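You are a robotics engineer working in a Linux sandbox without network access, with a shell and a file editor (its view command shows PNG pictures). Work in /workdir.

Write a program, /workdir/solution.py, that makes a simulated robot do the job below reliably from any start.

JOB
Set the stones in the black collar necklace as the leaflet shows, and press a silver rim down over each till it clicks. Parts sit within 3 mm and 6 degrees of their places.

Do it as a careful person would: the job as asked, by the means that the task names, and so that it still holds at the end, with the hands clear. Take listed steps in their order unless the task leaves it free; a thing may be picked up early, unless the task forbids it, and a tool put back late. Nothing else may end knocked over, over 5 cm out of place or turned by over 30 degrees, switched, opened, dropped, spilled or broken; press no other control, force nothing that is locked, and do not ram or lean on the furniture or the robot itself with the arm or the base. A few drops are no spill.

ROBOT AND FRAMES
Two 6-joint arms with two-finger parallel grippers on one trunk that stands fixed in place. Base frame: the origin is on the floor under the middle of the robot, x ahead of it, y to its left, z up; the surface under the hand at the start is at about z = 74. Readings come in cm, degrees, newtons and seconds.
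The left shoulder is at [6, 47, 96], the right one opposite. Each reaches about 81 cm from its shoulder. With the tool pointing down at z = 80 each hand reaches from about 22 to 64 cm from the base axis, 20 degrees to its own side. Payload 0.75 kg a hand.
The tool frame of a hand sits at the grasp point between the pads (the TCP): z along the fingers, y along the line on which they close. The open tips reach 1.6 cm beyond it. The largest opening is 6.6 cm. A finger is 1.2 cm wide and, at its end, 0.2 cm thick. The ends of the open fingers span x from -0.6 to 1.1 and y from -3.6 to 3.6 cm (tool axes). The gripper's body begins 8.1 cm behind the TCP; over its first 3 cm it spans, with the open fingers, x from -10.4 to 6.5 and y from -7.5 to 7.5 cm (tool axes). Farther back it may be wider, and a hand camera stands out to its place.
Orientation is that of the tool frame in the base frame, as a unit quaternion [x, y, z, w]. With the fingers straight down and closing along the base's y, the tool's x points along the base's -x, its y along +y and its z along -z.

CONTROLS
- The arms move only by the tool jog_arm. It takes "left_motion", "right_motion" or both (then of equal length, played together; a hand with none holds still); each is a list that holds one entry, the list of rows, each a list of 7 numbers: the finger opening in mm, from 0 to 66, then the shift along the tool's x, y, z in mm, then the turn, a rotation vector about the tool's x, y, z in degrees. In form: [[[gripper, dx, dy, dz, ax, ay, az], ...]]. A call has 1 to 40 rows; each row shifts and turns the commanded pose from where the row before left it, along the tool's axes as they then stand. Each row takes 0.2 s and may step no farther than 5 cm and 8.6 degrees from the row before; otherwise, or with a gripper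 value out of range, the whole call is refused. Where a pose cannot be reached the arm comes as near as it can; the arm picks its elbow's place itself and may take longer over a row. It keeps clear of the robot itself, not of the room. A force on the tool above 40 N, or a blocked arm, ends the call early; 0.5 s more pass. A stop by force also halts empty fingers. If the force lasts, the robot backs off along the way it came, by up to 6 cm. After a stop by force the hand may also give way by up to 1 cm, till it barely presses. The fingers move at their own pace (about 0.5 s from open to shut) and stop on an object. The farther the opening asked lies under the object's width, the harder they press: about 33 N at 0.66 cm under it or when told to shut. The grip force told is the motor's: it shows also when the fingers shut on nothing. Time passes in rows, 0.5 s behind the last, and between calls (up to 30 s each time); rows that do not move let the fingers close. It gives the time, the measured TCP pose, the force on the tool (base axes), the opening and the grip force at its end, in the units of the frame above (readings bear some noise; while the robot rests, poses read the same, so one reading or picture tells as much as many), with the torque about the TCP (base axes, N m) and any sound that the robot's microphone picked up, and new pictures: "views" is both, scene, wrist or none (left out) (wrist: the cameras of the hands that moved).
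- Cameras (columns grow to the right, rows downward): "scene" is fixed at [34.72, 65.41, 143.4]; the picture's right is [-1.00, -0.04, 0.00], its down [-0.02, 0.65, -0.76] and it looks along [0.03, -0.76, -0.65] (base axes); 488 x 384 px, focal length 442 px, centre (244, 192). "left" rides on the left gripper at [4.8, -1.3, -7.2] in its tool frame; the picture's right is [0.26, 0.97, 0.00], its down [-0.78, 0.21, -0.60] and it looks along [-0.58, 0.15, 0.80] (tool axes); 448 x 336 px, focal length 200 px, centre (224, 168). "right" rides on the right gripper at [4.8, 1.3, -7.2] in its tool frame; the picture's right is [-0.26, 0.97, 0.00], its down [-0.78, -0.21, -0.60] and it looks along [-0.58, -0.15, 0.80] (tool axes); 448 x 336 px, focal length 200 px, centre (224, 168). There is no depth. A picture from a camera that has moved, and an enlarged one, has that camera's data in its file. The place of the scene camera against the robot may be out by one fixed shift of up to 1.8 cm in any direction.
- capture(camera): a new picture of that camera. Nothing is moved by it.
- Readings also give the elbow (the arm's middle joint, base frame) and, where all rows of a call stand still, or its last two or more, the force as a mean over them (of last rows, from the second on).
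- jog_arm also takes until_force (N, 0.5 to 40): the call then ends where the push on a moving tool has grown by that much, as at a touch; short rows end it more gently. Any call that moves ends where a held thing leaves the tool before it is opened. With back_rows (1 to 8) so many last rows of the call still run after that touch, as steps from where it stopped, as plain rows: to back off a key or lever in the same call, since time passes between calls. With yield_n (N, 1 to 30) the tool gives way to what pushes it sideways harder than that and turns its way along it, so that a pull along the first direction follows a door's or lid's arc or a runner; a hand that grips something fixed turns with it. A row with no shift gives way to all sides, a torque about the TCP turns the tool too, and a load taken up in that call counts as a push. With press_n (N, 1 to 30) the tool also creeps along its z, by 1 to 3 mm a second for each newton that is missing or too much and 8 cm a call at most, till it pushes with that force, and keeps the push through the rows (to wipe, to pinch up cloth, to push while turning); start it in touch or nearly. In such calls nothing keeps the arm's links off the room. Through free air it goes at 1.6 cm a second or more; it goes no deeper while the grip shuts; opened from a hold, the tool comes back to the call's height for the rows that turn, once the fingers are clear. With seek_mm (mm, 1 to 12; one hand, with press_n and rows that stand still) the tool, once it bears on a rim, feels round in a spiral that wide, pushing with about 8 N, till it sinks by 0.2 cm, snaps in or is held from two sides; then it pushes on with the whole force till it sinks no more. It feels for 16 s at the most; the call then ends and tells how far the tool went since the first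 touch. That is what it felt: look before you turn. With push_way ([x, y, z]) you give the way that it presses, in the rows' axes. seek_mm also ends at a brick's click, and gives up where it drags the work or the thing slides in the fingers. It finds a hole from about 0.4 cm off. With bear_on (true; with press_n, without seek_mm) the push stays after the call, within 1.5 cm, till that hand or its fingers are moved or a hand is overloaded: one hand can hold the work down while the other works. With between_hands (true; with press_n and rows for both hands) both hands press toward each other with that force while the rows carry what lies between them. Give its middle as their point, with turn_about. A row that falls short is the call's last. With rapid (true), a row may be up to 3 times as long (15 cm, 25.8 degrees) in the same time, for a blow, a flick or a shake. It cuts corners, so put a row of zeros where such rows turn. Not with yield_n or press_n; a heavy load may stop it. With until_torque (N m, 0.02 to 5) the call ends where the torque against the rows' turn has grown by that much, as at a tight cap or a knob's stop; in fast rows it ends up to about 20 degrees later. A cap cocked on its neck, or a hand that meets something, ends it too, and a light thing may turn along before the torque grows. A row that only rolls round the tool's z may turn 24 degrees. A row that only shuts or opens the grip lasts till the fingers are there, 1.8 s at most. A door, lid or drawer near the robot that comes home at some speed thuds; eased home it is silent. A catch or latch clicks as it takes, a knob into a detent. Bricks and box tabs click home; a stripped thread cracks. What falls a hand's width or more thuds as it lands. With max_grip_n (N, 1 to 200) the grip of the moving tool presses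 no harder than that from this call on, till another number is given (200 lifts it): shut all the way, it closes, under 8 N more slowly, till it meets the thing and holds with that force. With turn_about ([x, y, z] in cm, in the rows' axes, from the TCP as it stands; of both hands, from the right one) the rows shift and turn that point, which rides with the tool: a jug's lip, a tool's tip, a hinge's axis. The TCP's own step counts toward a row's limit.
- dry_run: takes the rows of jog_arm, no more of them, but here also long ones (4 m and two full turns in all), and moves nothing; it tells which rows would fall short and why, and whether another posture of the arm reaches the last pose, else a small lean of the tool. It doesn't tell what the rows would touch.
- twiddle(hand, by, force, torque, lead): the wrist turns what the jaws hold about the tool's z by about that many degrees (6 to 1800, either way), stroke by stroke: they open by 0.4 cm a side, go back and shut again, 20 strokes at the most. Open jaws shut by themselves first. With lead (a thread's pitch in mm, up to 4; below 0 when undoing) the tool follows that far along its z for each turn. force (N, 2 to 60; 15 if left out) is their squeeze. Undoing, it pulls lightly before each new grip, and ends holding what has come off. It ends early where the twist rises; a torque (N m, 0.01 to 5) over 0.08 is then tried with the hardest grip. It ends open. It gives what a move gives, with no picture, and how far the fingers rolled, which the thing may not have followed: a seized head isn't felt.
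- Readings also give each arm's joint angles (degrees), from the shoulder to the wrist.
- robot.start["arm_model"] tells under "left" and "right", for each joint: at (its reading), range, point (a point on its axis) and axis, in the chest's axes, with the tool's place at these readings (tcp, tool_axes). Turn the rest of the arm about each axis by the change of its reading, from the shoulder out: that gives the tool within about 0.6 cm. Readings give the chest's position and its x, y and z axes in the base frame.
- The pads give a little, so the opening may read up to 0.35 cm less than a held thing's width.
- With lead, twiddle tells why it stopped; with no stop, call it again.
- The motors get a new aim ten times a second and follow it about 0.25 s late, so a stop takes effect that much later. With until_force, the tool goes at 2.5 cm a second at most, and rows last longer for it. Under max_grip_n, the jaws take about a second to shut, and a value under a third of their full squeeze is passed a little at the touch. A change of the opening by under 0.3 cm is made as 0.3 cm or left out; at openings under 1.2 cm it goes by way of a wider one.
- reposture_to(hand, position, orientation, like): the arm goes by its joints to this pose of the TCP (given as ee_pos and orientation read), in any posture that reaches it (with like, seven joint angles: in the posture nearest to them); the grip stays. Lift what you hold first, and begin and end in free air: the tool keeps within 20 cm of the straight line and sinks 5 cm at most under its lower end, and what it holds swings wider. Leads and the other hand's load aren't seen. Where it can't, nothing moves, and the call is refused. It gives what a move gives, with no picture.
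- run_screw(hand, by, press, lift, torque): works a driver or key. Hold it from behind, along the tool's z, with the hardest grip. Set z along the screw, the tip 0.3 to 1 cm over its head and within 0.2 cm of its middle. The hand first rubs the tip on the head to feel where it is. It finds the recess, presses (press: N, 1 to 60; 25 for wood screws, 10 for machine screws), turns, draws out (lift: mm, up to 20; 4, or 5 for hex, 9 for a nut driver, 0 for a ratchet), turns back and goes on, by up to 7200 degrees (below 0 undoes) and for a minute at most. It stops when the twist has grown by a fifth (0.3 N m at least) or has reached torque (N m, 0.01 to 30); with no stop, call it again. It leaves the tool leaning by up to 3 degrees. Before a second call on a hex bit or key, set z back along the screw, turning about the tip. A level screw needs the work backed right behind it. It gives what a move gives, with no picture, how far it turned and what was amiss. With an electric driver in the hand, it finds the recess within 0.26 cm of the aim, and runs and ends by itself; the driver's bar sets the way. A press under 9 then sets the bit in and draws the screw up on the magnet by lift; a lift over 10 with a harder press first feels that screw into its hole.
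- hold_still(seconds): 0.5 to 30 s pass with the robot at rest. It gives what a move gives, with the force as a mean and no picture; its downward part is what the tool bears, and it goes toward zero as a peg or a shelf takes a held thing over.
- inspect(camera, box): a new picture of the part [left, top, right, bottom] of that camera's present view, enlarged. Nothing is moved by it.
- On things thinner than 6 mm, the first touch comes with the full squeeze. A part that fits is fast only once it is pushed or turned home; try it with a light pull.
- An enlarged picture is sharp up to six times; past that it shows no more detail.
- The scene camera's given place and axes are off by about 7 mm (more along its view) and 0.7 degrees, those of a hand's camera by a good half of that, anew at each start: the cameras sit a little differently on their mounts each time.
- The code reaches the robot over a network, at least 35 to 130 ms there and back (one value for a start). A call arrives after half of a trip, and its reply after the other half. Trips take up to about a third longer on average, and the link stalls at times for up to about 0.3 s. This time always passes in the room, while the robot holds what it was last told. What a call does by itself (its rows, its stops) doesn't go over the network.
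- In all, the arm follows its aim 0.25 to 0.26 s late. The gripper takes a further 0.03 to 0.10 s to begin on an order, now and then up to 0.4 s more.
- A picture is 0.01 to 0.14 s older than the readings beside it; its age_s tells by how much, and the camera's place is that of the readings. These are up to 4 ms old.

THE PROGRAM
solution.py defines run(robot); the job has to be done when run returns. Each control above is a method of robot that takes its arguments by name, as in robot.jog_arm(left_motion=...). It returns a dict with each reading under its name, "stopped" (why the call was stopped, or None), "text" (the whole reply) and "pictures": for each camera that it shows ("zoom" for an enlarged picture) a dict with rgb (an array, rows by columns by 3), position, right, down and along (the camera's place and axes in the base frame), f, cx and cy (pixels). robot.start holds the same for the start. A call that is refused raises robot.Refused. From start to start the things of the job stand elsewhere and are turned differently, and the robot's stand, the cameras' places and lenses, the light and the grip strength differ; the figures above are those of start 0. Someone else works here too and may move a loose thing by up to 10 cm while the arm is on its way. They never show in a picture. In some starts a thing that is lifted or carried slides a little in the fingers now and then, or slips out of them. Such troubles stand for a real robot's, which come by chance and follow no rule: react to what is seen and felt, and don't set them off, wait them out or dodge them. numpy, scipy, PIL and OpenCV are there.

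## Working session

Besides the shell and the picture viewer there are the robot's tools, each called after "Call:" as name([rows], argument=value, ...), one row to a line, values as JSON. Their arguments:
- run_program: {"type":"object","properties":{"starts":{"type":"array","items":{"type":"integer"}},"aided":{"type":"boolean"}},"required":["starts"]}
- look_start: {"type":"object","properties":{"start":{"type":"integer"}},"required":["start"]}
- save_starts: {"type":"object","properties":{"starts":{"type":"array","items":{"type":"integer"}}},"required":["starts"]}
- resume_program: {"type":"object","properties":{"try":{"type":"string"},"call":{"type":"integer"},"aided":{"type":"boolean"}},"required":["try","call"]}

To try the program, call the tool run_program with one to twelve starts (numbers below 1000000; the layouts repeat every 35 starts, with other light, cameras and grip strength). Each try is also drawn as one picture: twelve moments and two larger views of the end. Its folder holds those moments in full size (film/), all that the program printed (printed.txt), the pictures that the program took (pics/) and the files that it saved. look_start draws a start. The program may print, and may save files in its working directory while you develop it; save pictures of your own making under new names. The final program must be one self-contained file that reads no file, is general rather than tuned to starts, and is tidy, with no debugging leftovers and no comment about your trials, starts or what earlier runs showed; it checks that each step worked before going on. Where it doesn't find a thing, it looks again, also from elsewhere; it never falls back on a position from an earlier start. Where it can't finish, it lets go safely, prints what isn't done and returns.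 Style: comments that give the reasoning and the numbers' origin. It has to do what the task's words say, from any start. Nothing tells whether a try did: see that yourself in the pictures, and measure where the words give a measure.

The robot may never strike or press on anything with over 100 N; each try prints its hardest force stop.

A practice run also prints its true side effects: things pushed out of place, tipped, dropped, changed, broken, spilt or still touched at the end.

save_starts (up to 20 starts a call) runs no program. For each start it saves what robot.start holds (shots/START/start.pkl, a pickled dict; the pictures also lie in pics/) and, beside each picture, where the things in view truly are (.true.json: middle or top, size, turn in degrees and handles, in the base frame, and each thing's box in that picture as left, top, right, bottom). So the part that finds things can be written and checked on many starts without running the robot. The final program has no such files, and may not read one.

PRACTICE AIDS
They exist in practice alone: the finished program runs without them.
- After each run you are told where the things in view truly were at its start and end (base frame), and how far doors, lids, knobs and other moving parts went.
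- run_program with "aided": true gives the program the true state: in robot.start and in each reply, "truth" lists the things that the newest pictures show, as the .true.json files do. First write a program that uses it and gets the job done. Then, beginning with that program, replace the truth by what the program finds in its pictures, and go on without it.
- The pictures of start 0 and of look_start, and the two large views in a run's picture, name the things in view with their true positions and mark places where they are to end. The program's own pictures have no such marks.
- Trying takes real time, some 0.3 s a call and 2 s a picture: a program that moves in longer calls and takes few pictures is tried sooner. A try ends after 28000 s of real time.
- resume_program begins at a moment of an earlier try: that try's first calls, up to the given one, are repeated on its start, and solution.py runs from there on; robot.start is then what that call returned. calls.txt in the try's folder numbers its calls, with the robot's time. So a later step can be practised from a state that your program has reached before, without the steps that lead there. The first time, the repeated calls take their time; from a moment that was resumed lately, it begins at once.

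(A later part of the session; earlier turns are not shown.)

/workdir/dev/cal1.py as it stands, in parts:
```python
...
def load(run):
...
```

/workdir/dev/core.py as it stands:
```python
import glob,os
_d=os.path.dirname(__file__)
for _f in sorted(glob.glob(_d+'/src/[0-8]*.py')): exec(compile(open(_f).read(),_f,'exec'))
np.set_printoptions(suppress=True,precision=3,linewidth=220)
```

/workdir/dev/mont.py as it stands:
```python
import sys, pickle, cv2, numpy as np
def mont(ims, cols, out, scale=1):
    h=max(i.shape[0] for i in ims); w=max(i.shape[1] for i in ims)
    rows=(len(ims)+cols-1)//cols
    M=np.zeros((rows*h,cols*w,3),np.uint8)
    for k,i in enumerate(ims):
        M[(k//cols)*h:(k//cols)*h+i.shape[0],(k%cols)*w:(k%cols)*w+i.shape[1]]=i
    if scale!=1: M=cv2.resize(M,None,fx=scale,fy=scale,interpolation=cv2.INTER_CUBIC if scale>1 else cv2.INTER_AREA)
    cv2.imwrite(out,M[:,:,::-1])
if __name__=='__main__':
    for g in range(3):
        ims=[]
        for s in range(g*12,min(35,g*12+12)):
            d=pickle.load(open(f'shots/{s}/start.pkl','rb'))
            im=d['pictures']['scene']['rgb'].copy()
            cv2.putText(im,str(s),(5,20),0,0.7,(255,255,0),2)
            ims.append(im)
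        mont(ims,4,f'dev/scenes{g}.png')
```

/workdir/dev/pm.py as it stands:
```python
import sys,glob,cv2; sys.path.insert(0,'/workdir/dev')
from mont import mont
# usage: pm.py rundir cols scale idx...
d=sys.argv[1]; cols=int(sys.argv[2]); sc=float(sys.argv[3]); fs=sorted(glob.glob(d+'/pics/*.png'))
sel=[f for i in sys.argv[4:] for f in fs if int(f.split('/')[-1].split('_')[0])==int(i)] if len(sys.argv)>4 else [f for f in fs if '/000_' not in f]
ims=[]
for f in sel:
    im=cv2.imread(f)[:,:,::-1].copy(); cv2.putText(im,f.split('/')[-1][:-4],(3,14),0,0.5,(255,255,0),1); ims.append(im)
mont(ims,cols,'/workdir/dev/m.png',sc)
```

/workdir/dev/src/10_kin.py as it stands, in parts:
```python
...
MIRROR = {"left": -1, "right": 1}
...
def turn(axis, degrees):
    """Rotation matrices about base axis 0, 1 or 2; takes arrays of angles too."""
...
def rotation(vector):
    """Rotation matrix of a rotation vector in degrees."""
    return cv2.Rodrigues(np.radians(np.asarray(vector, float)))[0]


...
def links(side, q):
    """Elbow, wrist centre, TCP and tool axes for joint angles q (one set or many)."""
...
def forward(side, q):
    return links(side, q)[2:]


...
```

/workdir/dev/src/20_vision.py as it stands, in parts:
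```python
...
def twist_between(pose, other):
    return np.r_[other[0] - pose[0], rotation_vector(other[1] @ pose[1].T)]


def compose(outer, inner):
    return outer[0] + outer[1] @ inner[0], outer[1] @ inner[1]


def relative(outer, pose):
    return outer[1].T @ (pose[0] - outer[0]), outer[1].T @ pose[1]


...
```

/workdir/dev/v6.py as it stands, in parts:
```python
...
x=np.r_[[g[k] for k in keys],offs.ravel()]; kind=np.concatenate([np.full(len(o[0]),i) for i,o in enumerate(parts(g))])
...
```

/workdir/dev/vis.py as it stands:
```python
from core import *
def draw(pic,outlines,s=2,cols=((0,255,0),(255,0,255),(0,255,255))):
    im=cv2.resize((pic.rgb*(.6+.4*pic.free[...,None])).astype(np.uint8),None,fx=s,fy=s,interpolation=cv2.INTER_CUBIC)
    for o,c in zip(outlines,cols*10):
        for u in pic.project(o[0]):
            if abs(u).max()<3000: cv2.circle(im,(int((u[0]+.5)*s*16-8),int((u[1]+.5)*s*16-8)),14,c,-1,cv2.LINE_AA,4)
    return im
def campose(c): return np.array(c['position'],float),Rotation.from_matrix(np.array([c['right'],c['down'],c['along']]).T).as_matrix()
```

View /workdir/dev/m.png

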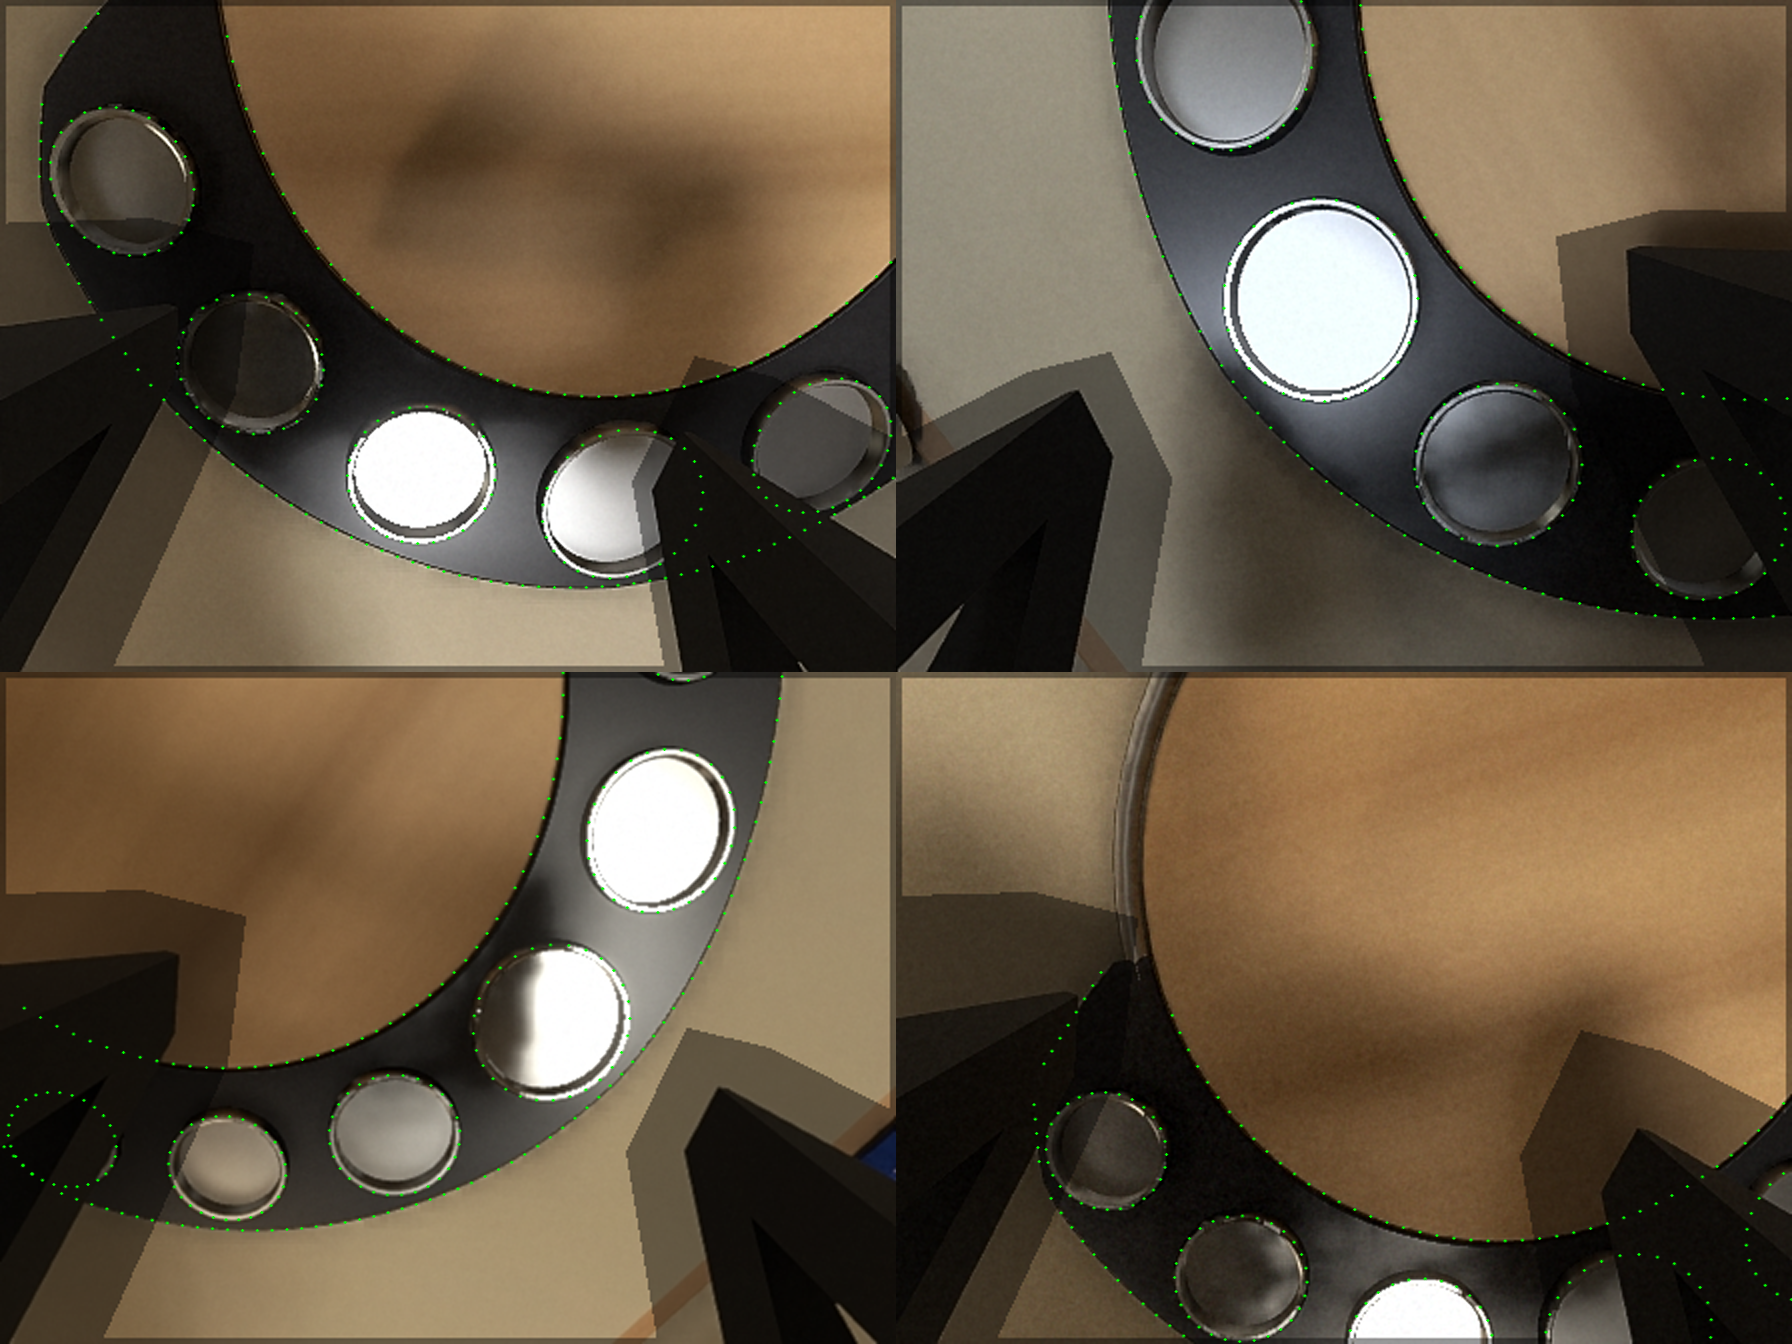

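```bash
cd /workdir/dev
cat > v7.py <<'EOF'
from v5 import *
g,D=pickle.load(open('v6.pkl','rb'))
def grav(side,q):
    # torque sign on each joint from the hand's mass
    e,w,p,R=links(side,q); out=[]
    for com in ([0,0,-10.],[-3,0,-10.]):
        f=lambda q:(lambda l:(l[2]+l[3]@np.array(com))[2])(links(side,q))
        out.append([-(f(q+1e-3*v)-f(q))/np.radians(1e-3) for v in np.eye(6)])
    return np.array(out)
for s in (12,25,3,16):
  for h in MIRROR:
    E=[d for d in D if d['s']==s and d['h']==h and d['fit'].matched>.75*d['fit'].length]
    M0=relative(forward(h,E[0]['e']['q']),campose(E[0]['e']['pic']))
    def res(x,full=False):
        M=(M0[0]+x[6:9],rotation(x[9:12])@M0[1]); C=(E[0]['C']+x[12:15],turn(2,x[15])); out=[x[:6]/[1,1,1,3,3,3],x[6:9]/.4,x[9:12]/.4,x[12:16]/[.1,.1,.1,.1]]; B=x[16:].reshape(-1,6); out.append((B/SB).ravel()); raw=[]
        for d,b in zip(E,B):
            cam=compose(forward(h,d['e']['q']+x[:6]+b),M); pred=compose(campose(d['e']['pic']),relative(cam,C))
            t=twist_between(d['pose'],pred); L=np.linalg.cholesky(np.linalg.inv(np.linalg.inv(d['fit'].information)+np.diag([.01,.01,.01,.05,.05,.05])**2)); out.append(L.T@t); raw.append(t)
        return np.array(raw) if full else np.concatenate(out)
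    SB=np.array([.1,.1,.1,.5,.5,.5])
    f=least_squares(res,np.zeros(16+6*len(E))); x=f.x
    print(s,h,'off',x[:6].round(2),'mount',x[6:12].round(2),'chi',round(2*f.cost/len(E),1))
    if s in(12,25):
      for d,b,t in zip(E,x[16:].reshape(-1,6),res(x,True)): print('   q',d['e']['q'].round(0),'b',b.round(2),'g',grav(h,d['e']['q'])[1,3:].round(1),'sd',np.sqrt(np.diag(np.linalg.inv(d['fit'].information))).round(2))
EOF
time python3 v7.py
```

```text
12 left off [-1.25 -0.83  0.21  3.2   1.24 -0.3 ] mount [ 0.15  0.26 -0.04 -0.02  0.22 -0.02] chi 8.7
   q [  46.   62.   39.   -7.   67. -150.] b [-0.11  0.07  0.02  0.21 -0.18 -0.22] g [-0.2 -0.4  0. ] sd [0.01 0.01 0.02 0.16 0.2  0.05]
   q [  49.   62.   36.  -12.   76. -119.] b [ 0.24  0.01 -0.01 -0.74  0.26  0.41] g [-0.5 -0.2 -0. ] sd [0.01 0.01 0.06 0.24 0.45 0.07]
   q [ 38.  54.  48.  19.  65. 120.] b [-0.01 -0.05 -0.02  0.16 -0.05  0.09] g [-0.8  0.5  0. ] sd [0.01 0.01 0.06 0.34 0.43 0.07]
   q [  46.   51.   66.  -31.   44. -116.] b [-0.05  0.03  0.01  0.01  0.1  -0.08] g [ 1.6  1.2 -0. ] sd [0.03 0.02 0.1  0.82 0.74 0.23]
   q [  46.   60.   38.  -20.   66. -127.] b [ 0.03 -0.02  0.01 -0.09 -0.02 -0.27] g [ 1.1  0.9 -0. ] sd [0.01 0.01 0.02 0.34 0.26 0.08]
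   q [ 39.  53.  52.   9.  50. 159.] b [-0.06 -0.02 -0.01  0.15 -0.12  0.  ] g [-0.4  1.6  0. ] sd [0.01 0.01 0.02 0.15 0.17 0.05]
   q [ 45.  63.  37.  20.  59. 135.] b [ 0.07 -0.02 -0.    0.11  0.08  0.32] g [-1.2  1.4 -0. ] sd [0.   0.01 0.07 0.43 0.37 0.05]
   q [  48.   54.   49.  -20.   65. -120.] b [-0.13 -0.    0.    0.26 -0.03 -0.26] g [0.8 0.4 0. ] sd [0.01 0.01 0.08 0.43 0.48 0.08]
12 right off [-0.14  0.31 -0.64 -0.41  1.7   1.3 ] mount [ 0.   -0.28 -0.05 -0.37 -0.19  0.05] chi 1.7
   q [  50.   53.   57.  -31.   55. -111.] b [-0.01 -0.    0.    0.12 -0.    0.01] g [ 2.   0.9 -0. ] sd [0.01 0.01 0.07 0.5  0.48 0.09]
   q [ 40.  55.  50.  22.  62. 117.] b [-0.03  0.01 -0.   -0.02 -0.04 -0.05] g [-1.   0.7  0. ] sd [0.   0.01 0.08 0.31 0.49 0.06]
   q [ 43.  52.  61.  15.  46. 145.] b [-0.03  0.01  0.02  0.05  0.02 -0.05] g [-0.6  1.1  0. ] sd [0.   0.01 0.07 0.23 0.44 0.08]
   q [ 44.  60.  39.  12.  58. 152.] b [ 0.04  0.03  0.01 -0.2  -0.16  0.12] g [-0.6  1.3 -0. ] sd [0.   0.01 0.03 0.19 0.25 0.05]
   q [  46.   51.   63.  -22.   47. -130.] b [ 0.01  0.03  0.01 -0.02  0.07 -0.03] g [ 1.   1.2 -0. ] sd [0.01 0.01 0.09 0.58 0.48 0.1 ]
   q [ 43.  61.  40.  11.  63. 144.] b [-0.03  0.01 -0.   -0.02 -0.05  0.05] g [-0.2  0.3 -0. ] sd [0.   0.01 0.03 0.16 0.23 0.05]
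   q [  45.   57.   45.  -20.   60. -132.] b [ 0.   -0.06 -0.   -0.07  0.12  0.07] g [1.1 1.2 0. ] sd [0.01 0.01 0.02 0.35 0.29 0.07]
   q [  55.   60.   42.  -24.   61. -121.] b [ 0.04 -0.02 -0.04  0.15  0.09 -0.08] g [ 1.4  1.1 -0. ] sd [0.   0.   0.03 0.21 0.22 0.05]
25 left off [-0.03 -0.47  0.02 -0.05  1.01 -4.66] mount [-0.17 -0.08 -0.32 -0.4  -0.09  0.09] chi 1.5
   q [  49.   60.   47.  -28.   54. -119.] b [-0.    0.05  0.03 -0.02 -0.07 -0.09] g [1.8 1.2 0. ] sd [0.02 0.01 0.12 0.86 0.62 0.17]
   q [  50.   57.   50.  -16.   51. -143.] b [-0.02  0.01  0.01  0.07 -0.09 -0.12] g [0.8 1.2 0. ] sd [0.   0.01 0.04 0.21 0.32 0.06]
   q [ 45.  63.  38.  21.  60. 132.] b [-0.03 -0.04 -0.02  0.02  0.19  0.08] g [-1.3  1.3 -0. ] sd [0.01 0.01 0.07 0.22 0.5  0.05]
   q [  50.   62.   40.  -17.   57. -140.] b [ 0.05  0.01  0.   -0.09 -0.06 -0.07] g [0.9 1.3 0. ] sd [0.01 0.01 0.04 0.26 0.29 0.07]
   q [  47.   62.   40.  -11.   58. -151.] b [ 0.    0.    0.01 -0.07 -0.16 -0.05] g [0.5 1.  0. ] sd [0.01 0.01 0.06 0.38 0.42 0.11]
   q [  51.   62.   37.  -17.   56. -146.] b [ 0.03 -0.01 -0.02  0.06  0.02 -0.06] g [ 1.1  1.9 -0. ] sd [0.01 0.01 0.03 0.2  0.24 0.05]
   q [ 43.  66.  35.  23.  56. 132.] b [-0.06  0.01  0.01  0.07  0.09  0.09] g [-1.6  1.7 -0. ] sd [0.01 0.01 0.04 0.19 0.28 0.05]
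   q [ 46.  64.  35.  16.  56. 145.] b [ 0.03 -0.02 -0.01 -0.09  0.08  0.11] g [-1.   1.8 -0. ] sd [0.01 0.01 0.05 0.22 0.39 0.06]
   q [ 46.  62.  38.  11.  60. 151.] b [ 0.01 -0.02 -0.01  0.04  0.02 -0.02] g [-0.4  0.9  0. ] sd [0.01 0.01 0.07 0.27 0.51 0.07]
25 right off [ 0.56 -1.39  1.41 -0.91 -1.35  2.12] mount [ 0.18  0.05  0.01 -0.12  0.21  0.04] chi 2.1
   q [  51.   53.   57.  -32.   59. -103.] b [ 0.01  0.05  0.03  0.07  0.08 -0.04] g [ 2.1  0.7 -0. ] sd [0.   0.01 0.02 0.12 0.21 0.04]
   q [ 38.  61.  37.   3.  77. 152.] b [ 0.02  0.02  0.01  0.12 -0.02 -0.1 ] g [ 0.8 -1.6 -0. ] sd [0.01 0.01 0.03 0.23 0.21 0.09]
   q [ 41.  54.  54.   6.  55. 159.] b [ 0.03  0.02  0.   -0.04 -0.06  0.03] g [-0.   0.2  0. ] sd [0.01 0.01 0.03 0.17 0.25 0.06]
   q [  46.   46.   73.  -25.   36. -134.] b [ 0.01 -0.04 -0.03 -0.02  0.21 -0.08] g [ 1.1  1.9 -0. ] sd [0.01 0.01 0.02 0.15 0.26 0.06]
   q [  49.   59.   39.  -11.   74. -125.] b [-0.09  0.05  0.02  0.1  -0.15 -0.11] g [-0.5 -0.4  0. ] sd [0.   0.01 0.03 0.19 0.22 0.04]
   q [  42.   40.   83.  -15.   30. -153.] b [-0.03 -0.04  0.01 -0.14  0.02  0.12] g [ 0.5  1.9 -0. ] sd [0.   0.   0.02 0.11 0.2  0.05]
   q [ 36.  51.  59.  20.  64. 105.] b [-0.   -0.05 -0.02  0.06  0.27  0.08] g [-0.4  0.1 -0. ] sd [0.01 0.01 0.07 0.29 0.45 0.06]
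   q [  41.   54.   47.   -3.   73. -153.] b [ 0.04  0.02  0.03 -0.2  -0.32  0.09] g [-0.8 -1.7 -0. ] sd [0.01 0.01 0.03 0.16 0.23 0.06]
   q [ 40.  49.  58.   7.  58. 154.] b [ 0.03 -0.03 -0.03  0.02 -0.07  0.07] g [ 0. -0.  0.] sd [0.01 0.01 0.05 0.23 0.37 0.08]
3 left off [-0.79 -0.58  0.52  2.37 -0.06 -1.17] mount [-0.18  0.13 -0.07  0.03  0.43  0.01] chi 1.2
3 right off [ 0.73 -1.22  1.28 -1.09 -1.53  4.06] mount [-0.12  0.03 -0.34 -0.23 -0.16  0.07] chi 1.7
16 left off [ 1.39 -0.18  0.1  -3.6  -0.77 -3.46] mount [ 0.2  -0.07  0.84  0.04 -0.22  0.06] chi 10.0
16 right off [ 0.35 -0.98  0.9  -0.36 -0.69  2.78] mount [ 0.06  0.17 -0.13 -0.15 -0.22  0.04] chi 6.9
real	0m7.054s
user	0m11.347s
sys	0m0.097s
```

```bash
cd /workdir/dev && python3 pm.py ../runs/009_start12 2 1.6 13 21 30 38
```

```text
(no output)
```

View /workdir/dev/m.png

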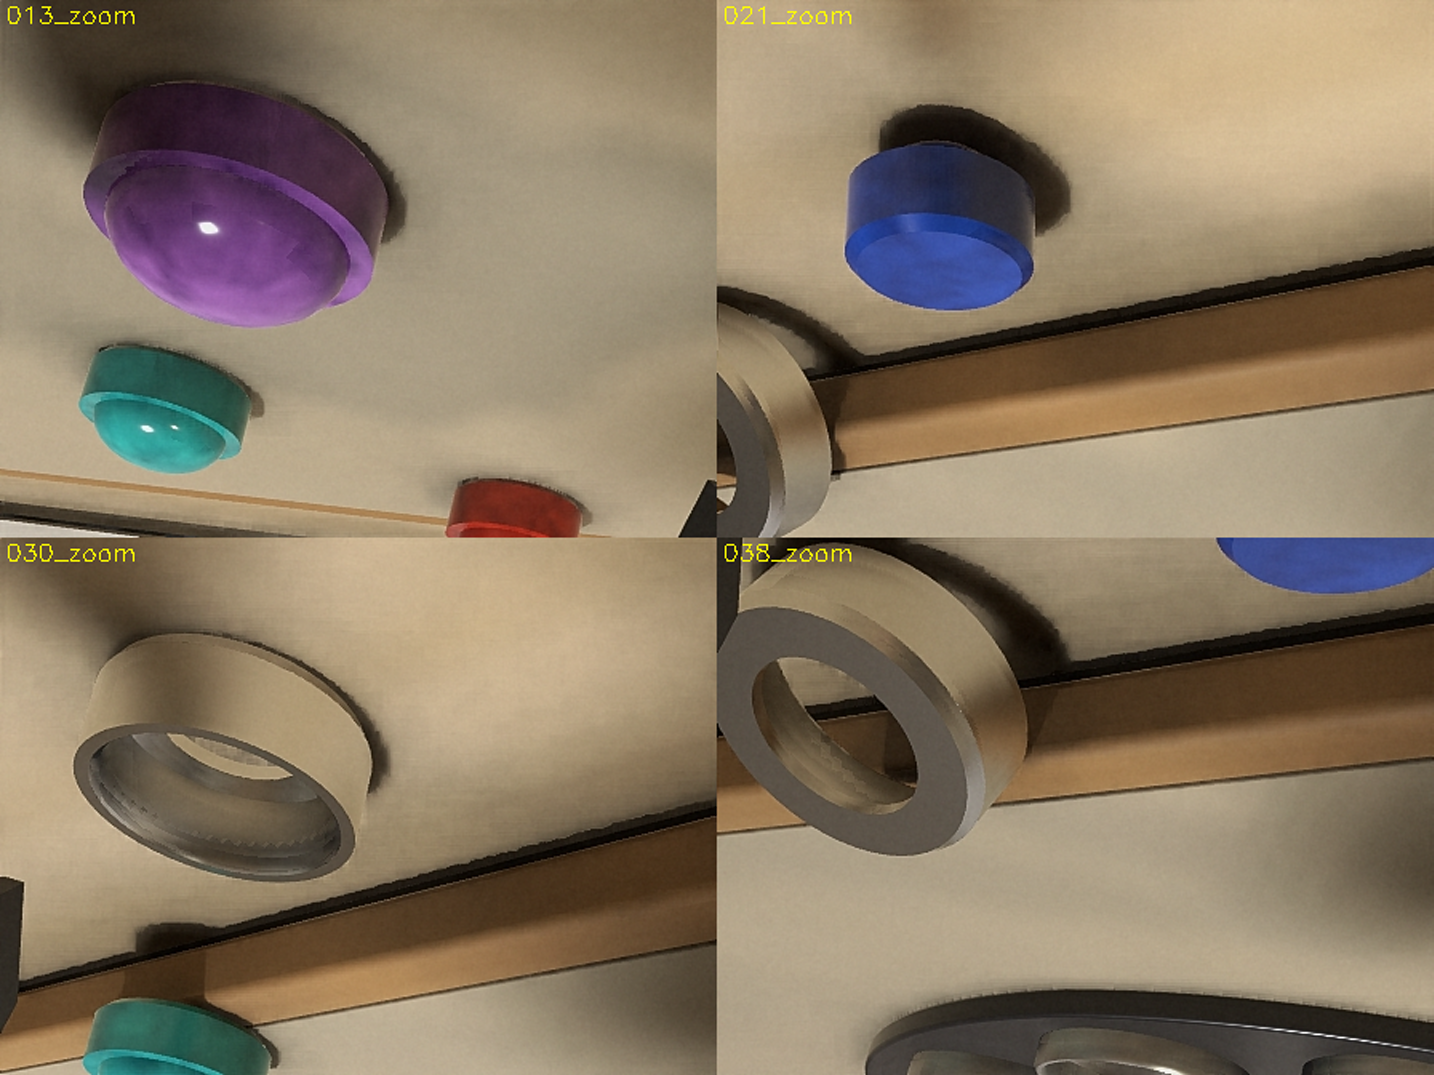

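```bash
cd /workdir/dev && for f in x9.py x10.py f6.py f7.py f8.py; do echo "## $f"; cat $f; done; python3 f6.py >/dev/null 2>&1; ls -la m.png
```

```text
## x9.py
def run(robot):
    A={h:Arm(robot,h) for h in MIRROR}; rng=np.random.default_rng(0)
    for h,a in A.items(): a.sync(inverse(h,np.array([28,-42.*MIRROR[h],97]),turn(1,180)))
    h='left'; a=A[h]
    q=inverse(h,np.array([46,4,84.]),tool_axes(-25,25)); a.sync(q)
    def rec(tag):
        t=a.reply['time']; a.read(robot.hold_still(seconds=1.5)); r=a.reply
        LOG.append(dict(tag=tag,cmd=a.cmd.copy(),q=a.q.copy(),F=r[h+'_mean force'],T=r[h+'_ft_torque'],t=t))
    a.read(robot.hold_still(seconds=30)); a.read(robot.hold_still(seconds=30)); rec('rest')
    for j,st in ((2,.1),(4,.08),(0,.05),(1,.2),(3,.1)):
        for k in range(12): a.sync(a.cmd+np.eye(6)[j]*st*(1 if k<8 else -2)); rec('rep%d'%j)
    a.sync(q); a.read(robot.hold_still(seconds=30)); rec('rest')
    for j,st in ((2,.1),(4,.08)):
        for k in range(12): a.send([a.cmd+np.eye(6)[j]*st*(1 if k<8 else -2)]); rec('jog%d'%j)
    for d in ([0,0,-.05],[.03,0,0]):
        for k in range(12):
            p,R=forward(h,a.cmd); a.send([inverse(h,p+d,R)]); rec('shift')
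    pickle.dump(LOG,open('log.pkl','wb'))
## x10.py
def run(robot):
    A={h:Arm(robot,h) for h in MIRROR}; rng=np.random.default_rng(0)
    for h,a in A.items(): a.sync(inverse(h,np.array([28,-42.*MIRROR[h],97]),turn(1,180)))
    h='left'; a=A[h]
    q=inverse(h,np.array([46,4,84.]),tool_axes(-25,25))
    def rec(tag):
        r=a.reply
        LOG.append(dict(tag=tag,cmd=a.cmd.copy(),q=a.q.copy(),F=r[h+'_mean force'] if h+'_mean force' in r else r[h+'_wrist_force'],T=r[h+'_ft_torque'],t=r['time']))
    for tag,row,n in (('rz',[0,0,0,0,0,.1],40),('ry',[0,0,0,0,.1,0],40),('dy',[0,.2,0,0,0,0],40),('dx',[.2,0,0,0,0,0],40)):
        a.sync(q); a.read(robot.hold_still(seconds=30)); a.read(robot.hold_still(seconds=30)); rec(tag)
        for k in range(n):
            a.read(robot.jog_arm(left_motion=[[[66]+row]+[[66,0,0,0,0,0,0]]*3]))
            p,R=forward(h,a.cmd); a.cmd=inverse(h,p+R@np.array(row[:3])/10,R@rotation(row[3:])); rec(tag)
    print(robot.dry_run(left_motion=[[[66,1,0,0,0,0,0]]])['text'],file=OUT)
    pickle.dump(LOG,open('log.pkl','wb'))
## f6.py
from core import *; import pickle,sys; from plot import plot
L=pickle.load(open(sys.argv[1]+'/log.pkl','rb')); P=[[],[],[]]
for tag in ('rz','ry','dy','dx'):
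    D=[e for e in L if e['tag']==tag]; q=np.array([e['q'] for e in D]); c=np.array([e['cmd'] for e in D]); p,R=forward('left',q); pc,Rc=forward('left',c)
    P[0].append((tag+' q-cmd  r g b y m k',list(((q-c)-(q-c)[0]*[0,1,1,0,0,0]).T)))
    P[1].append((tag+' tool shift mm rgb, turn deg ymk',list(((p-p[0])@R[0]*10).T)+list(rotation_vector(R[0].T@R).T)))
    P[2].append((tag+' F tool',list((np.array([e['F'] for e in D])@R[0]).T)))
plot(sum(P,[]),'m.png')
## f7.py
from core import *; import pickle,sys,itertools,warnings; warnings.simplefilter('ignore')
L=pickle.load(open('../runs/014_start12/log.pkl','rb')); S={}
for tag in ('rz','ry'):
    D=[e for e in L if e['tag']==tag]; q=np.array([e['q'] for e in D]); c=np.array([e['cmd'] for e in D]); p,R=forward('left',q); pc,Rc=forward('left',c)
    d=rotation_vector(np.swapaxes(R[:-1],1,2)@R[1:]); j=np.linalg.norm(d,axis=1)>.2; S[tag]=(Rc,j)
    print(tag,np.where(j)[0]+1); print(np.c_[d[j],d[j]@R[0].T].round(2))
print(S['rz'][0][0])
G=Rotation.create_group('O').as_matrix(); res=[]
reps={'quat':lambda r:r.as_quat(canonical=True),'vec':lambda r:r.as_rotvec(),'mat':lambda r:r.as_matrix()[:,:,:2].reshape(-1,6),'xyz':lambda r:r.as_euler('xyz'),'zyx':lambda r:r.as_euler('zyx'),'zyz':lambda r:r.as_euler('zyz'),'zxy':lambda r:r.as_euler('zxy')}
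for gi,g in enumerate(G):
  for yaw in (0,90,180,270):
    for rn,f in reps.items():
        V={t:f(Rotation.from_matrix(turn(2,yaw)@S[t][0]@g)) for t in S}
        for st in (.005,.01,.02,np.radians(.5),np.radians(1),2/255,2/256,2*np.pi/512,2*np.pi/1024):
            sc=0
            for t in S:
                j=(np.diff(np.round(V[t]/st),axis=0)!=0).any(1); sc+=(j!=S[t][1]).sum()
            res.append((sc,gi,yaw,rn,st))
res.sort(); print(res[:8]); print(G[res[0][1]])
## f8.py
from core import *; import pickle,sys,itertools,warnings; warnings.simplefilter('ignore')
L=pickle.load(open('../runs/014_start12/log.pkl','rb')); S={}
for tag in ('rz','ry'):
    D=[e for e in L if e['tag']==tag]; q=np.array([e['q'] for e in D]); c=np.array([e['cmd'] for e in D]); p,R=forward('left',q); pc,Rc=forward('left',c)
    d=rotation_vector(np.swapaxes(R[:-1],1,2)@R[1:]); j=np.linalg.norm(d,axis=1)>.2; S[tag]=(Rc,j)
G=Rotation.create_group('O').as_matrix(); res=[]
reps={'quat':lambda r:r.as_quat(canonical=True),'vec':lambda r:r.as_rotvec(),'mat':lambda r:r.as_matrix()[:,:,:2].reshape(-1,6),'xyz':lambda r:r.as_euler('xyz'),'zyz':lambda r:r.as_euler('zyz')}
ST=np.r_[.004,.005,.006,1/128,1/127,1/127.5,.008,.01,.02,.0125,1/64,np.radians([.5,1,.7,.75,.6]),np.pi/256,np.pi/255]
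for gi,g in enumerate(G):
  for yaw in range(0,360,1):
    for rn,f in reps.items():
        if rn in('xyz','zyz') and yaw%90: continue
        V={t:f(Rotation.from_matrix(turn(2,yaw)@S[t][0]@g)) for t in S}
        for off in (0,.5):
            sc=0
            for t in S:
                j=(np.diff(np.round(V[t][None]/ST[:,None,None]+off),axis=1)!=0).any(2); sc=sc+2*(~j&S[t][1]).sum(1)+(j&~S[t][1]).sum(1)
            res.append((int(sc.min()),gi,yaw,rn,float(ST[sc.argmin()]),off))
res.sort(); print(res[:10]); print(G[res[0][1]])
-rw-r--r-- 1 agent agent 1659347 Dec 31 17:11 m.png
```

```bash
cd /workdir/dev && python3 f6.py ../runs/014_start12 && python3 f7.py
```

```text
rz [ 6  7 11 16 19 24 28 31 35 39]
[[ 0.28  0.18  0.38  0.29 -0.33 -0.24]
 [-0.22 -0.24  0.44  0.09  0.23 -0.49]
 [-0.15  0.22  0.27 -0.12 -0.18 -0.31]
 [ 0.2  -0.25  0.44  0.43  0.08 -0.32]
 [-0.11  0.03  0.36  0.03 -0.05 -0.38]
 [ 0.29  0.16  0.42  0.33 -0.33 -0.27]
 [-0.15 -0.35  0.5   0.21  0.29 -0.52]
 [-0.12  0.05  0.31 -0.   -0.05 -0.33]
 [-0.04 -0.03  0.48  0.15 -0.03 -0.45]
 [ 0.19  0.14  0.27  0.19 -0.25 -0.18]]
ry [ 5  9 13 19 25 31 36 40]
[[ 0.01  0.58 -0.13 -0.28 -0.51  0.12]
 [ 0.13  0.37 -0.07 -0.07 -0.37  0.11]
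 [ 0.19  0.2  -0.16  0.02 -0.23  0.22]
 [ 0.17  0.66 -0.09 -0.17 -0.65  0.14]
 [-0.31  0.63 -0.24 -0.61 -0.4   0.09]
 [ 0.3   0.51 -0.03  0.02 -0.57  0.14]
 [-0.19  0.33  0.15 -0.24 -0.25 -0.22]
 [ 0.28  0.47 -0.06  0.01 -0.52  0.17]]
[[ 0.821 -0.423  0.383]
 [-0.383 -0.906 -0.179]
 [ 0.423  0.    -0.906]]
[(np.int64(13), 5, 90, 'zxy', np.float64(0.017453292519943295)), (np.int64(13), 5, 270, 'zxy', np.float64(0.017453292519943295)), (np.int64(13), 6, 270, 'zxy', np.float64(0.017453292519943295)), (np.int64(13), 8, 90, 'zxy', np.float64(0.017453292519943295)), (np.int64(13), 8, 270, 'zxy', np.float64(0.017453292519943295)), (np.int64(13), 11, 90, 'zxy', np.float64(0.017453292519943295)), (np.int64(13), 11, 180, 'zyx', np.float64(0.017453292519943295)), (np.int64(13), 11, 270, 'zxy', np.float64(0.017453292519943295))]
[[ 0. -1.  0.]
 [ 0.  0. -1.]
 [ 1.  0.  0.]]
```

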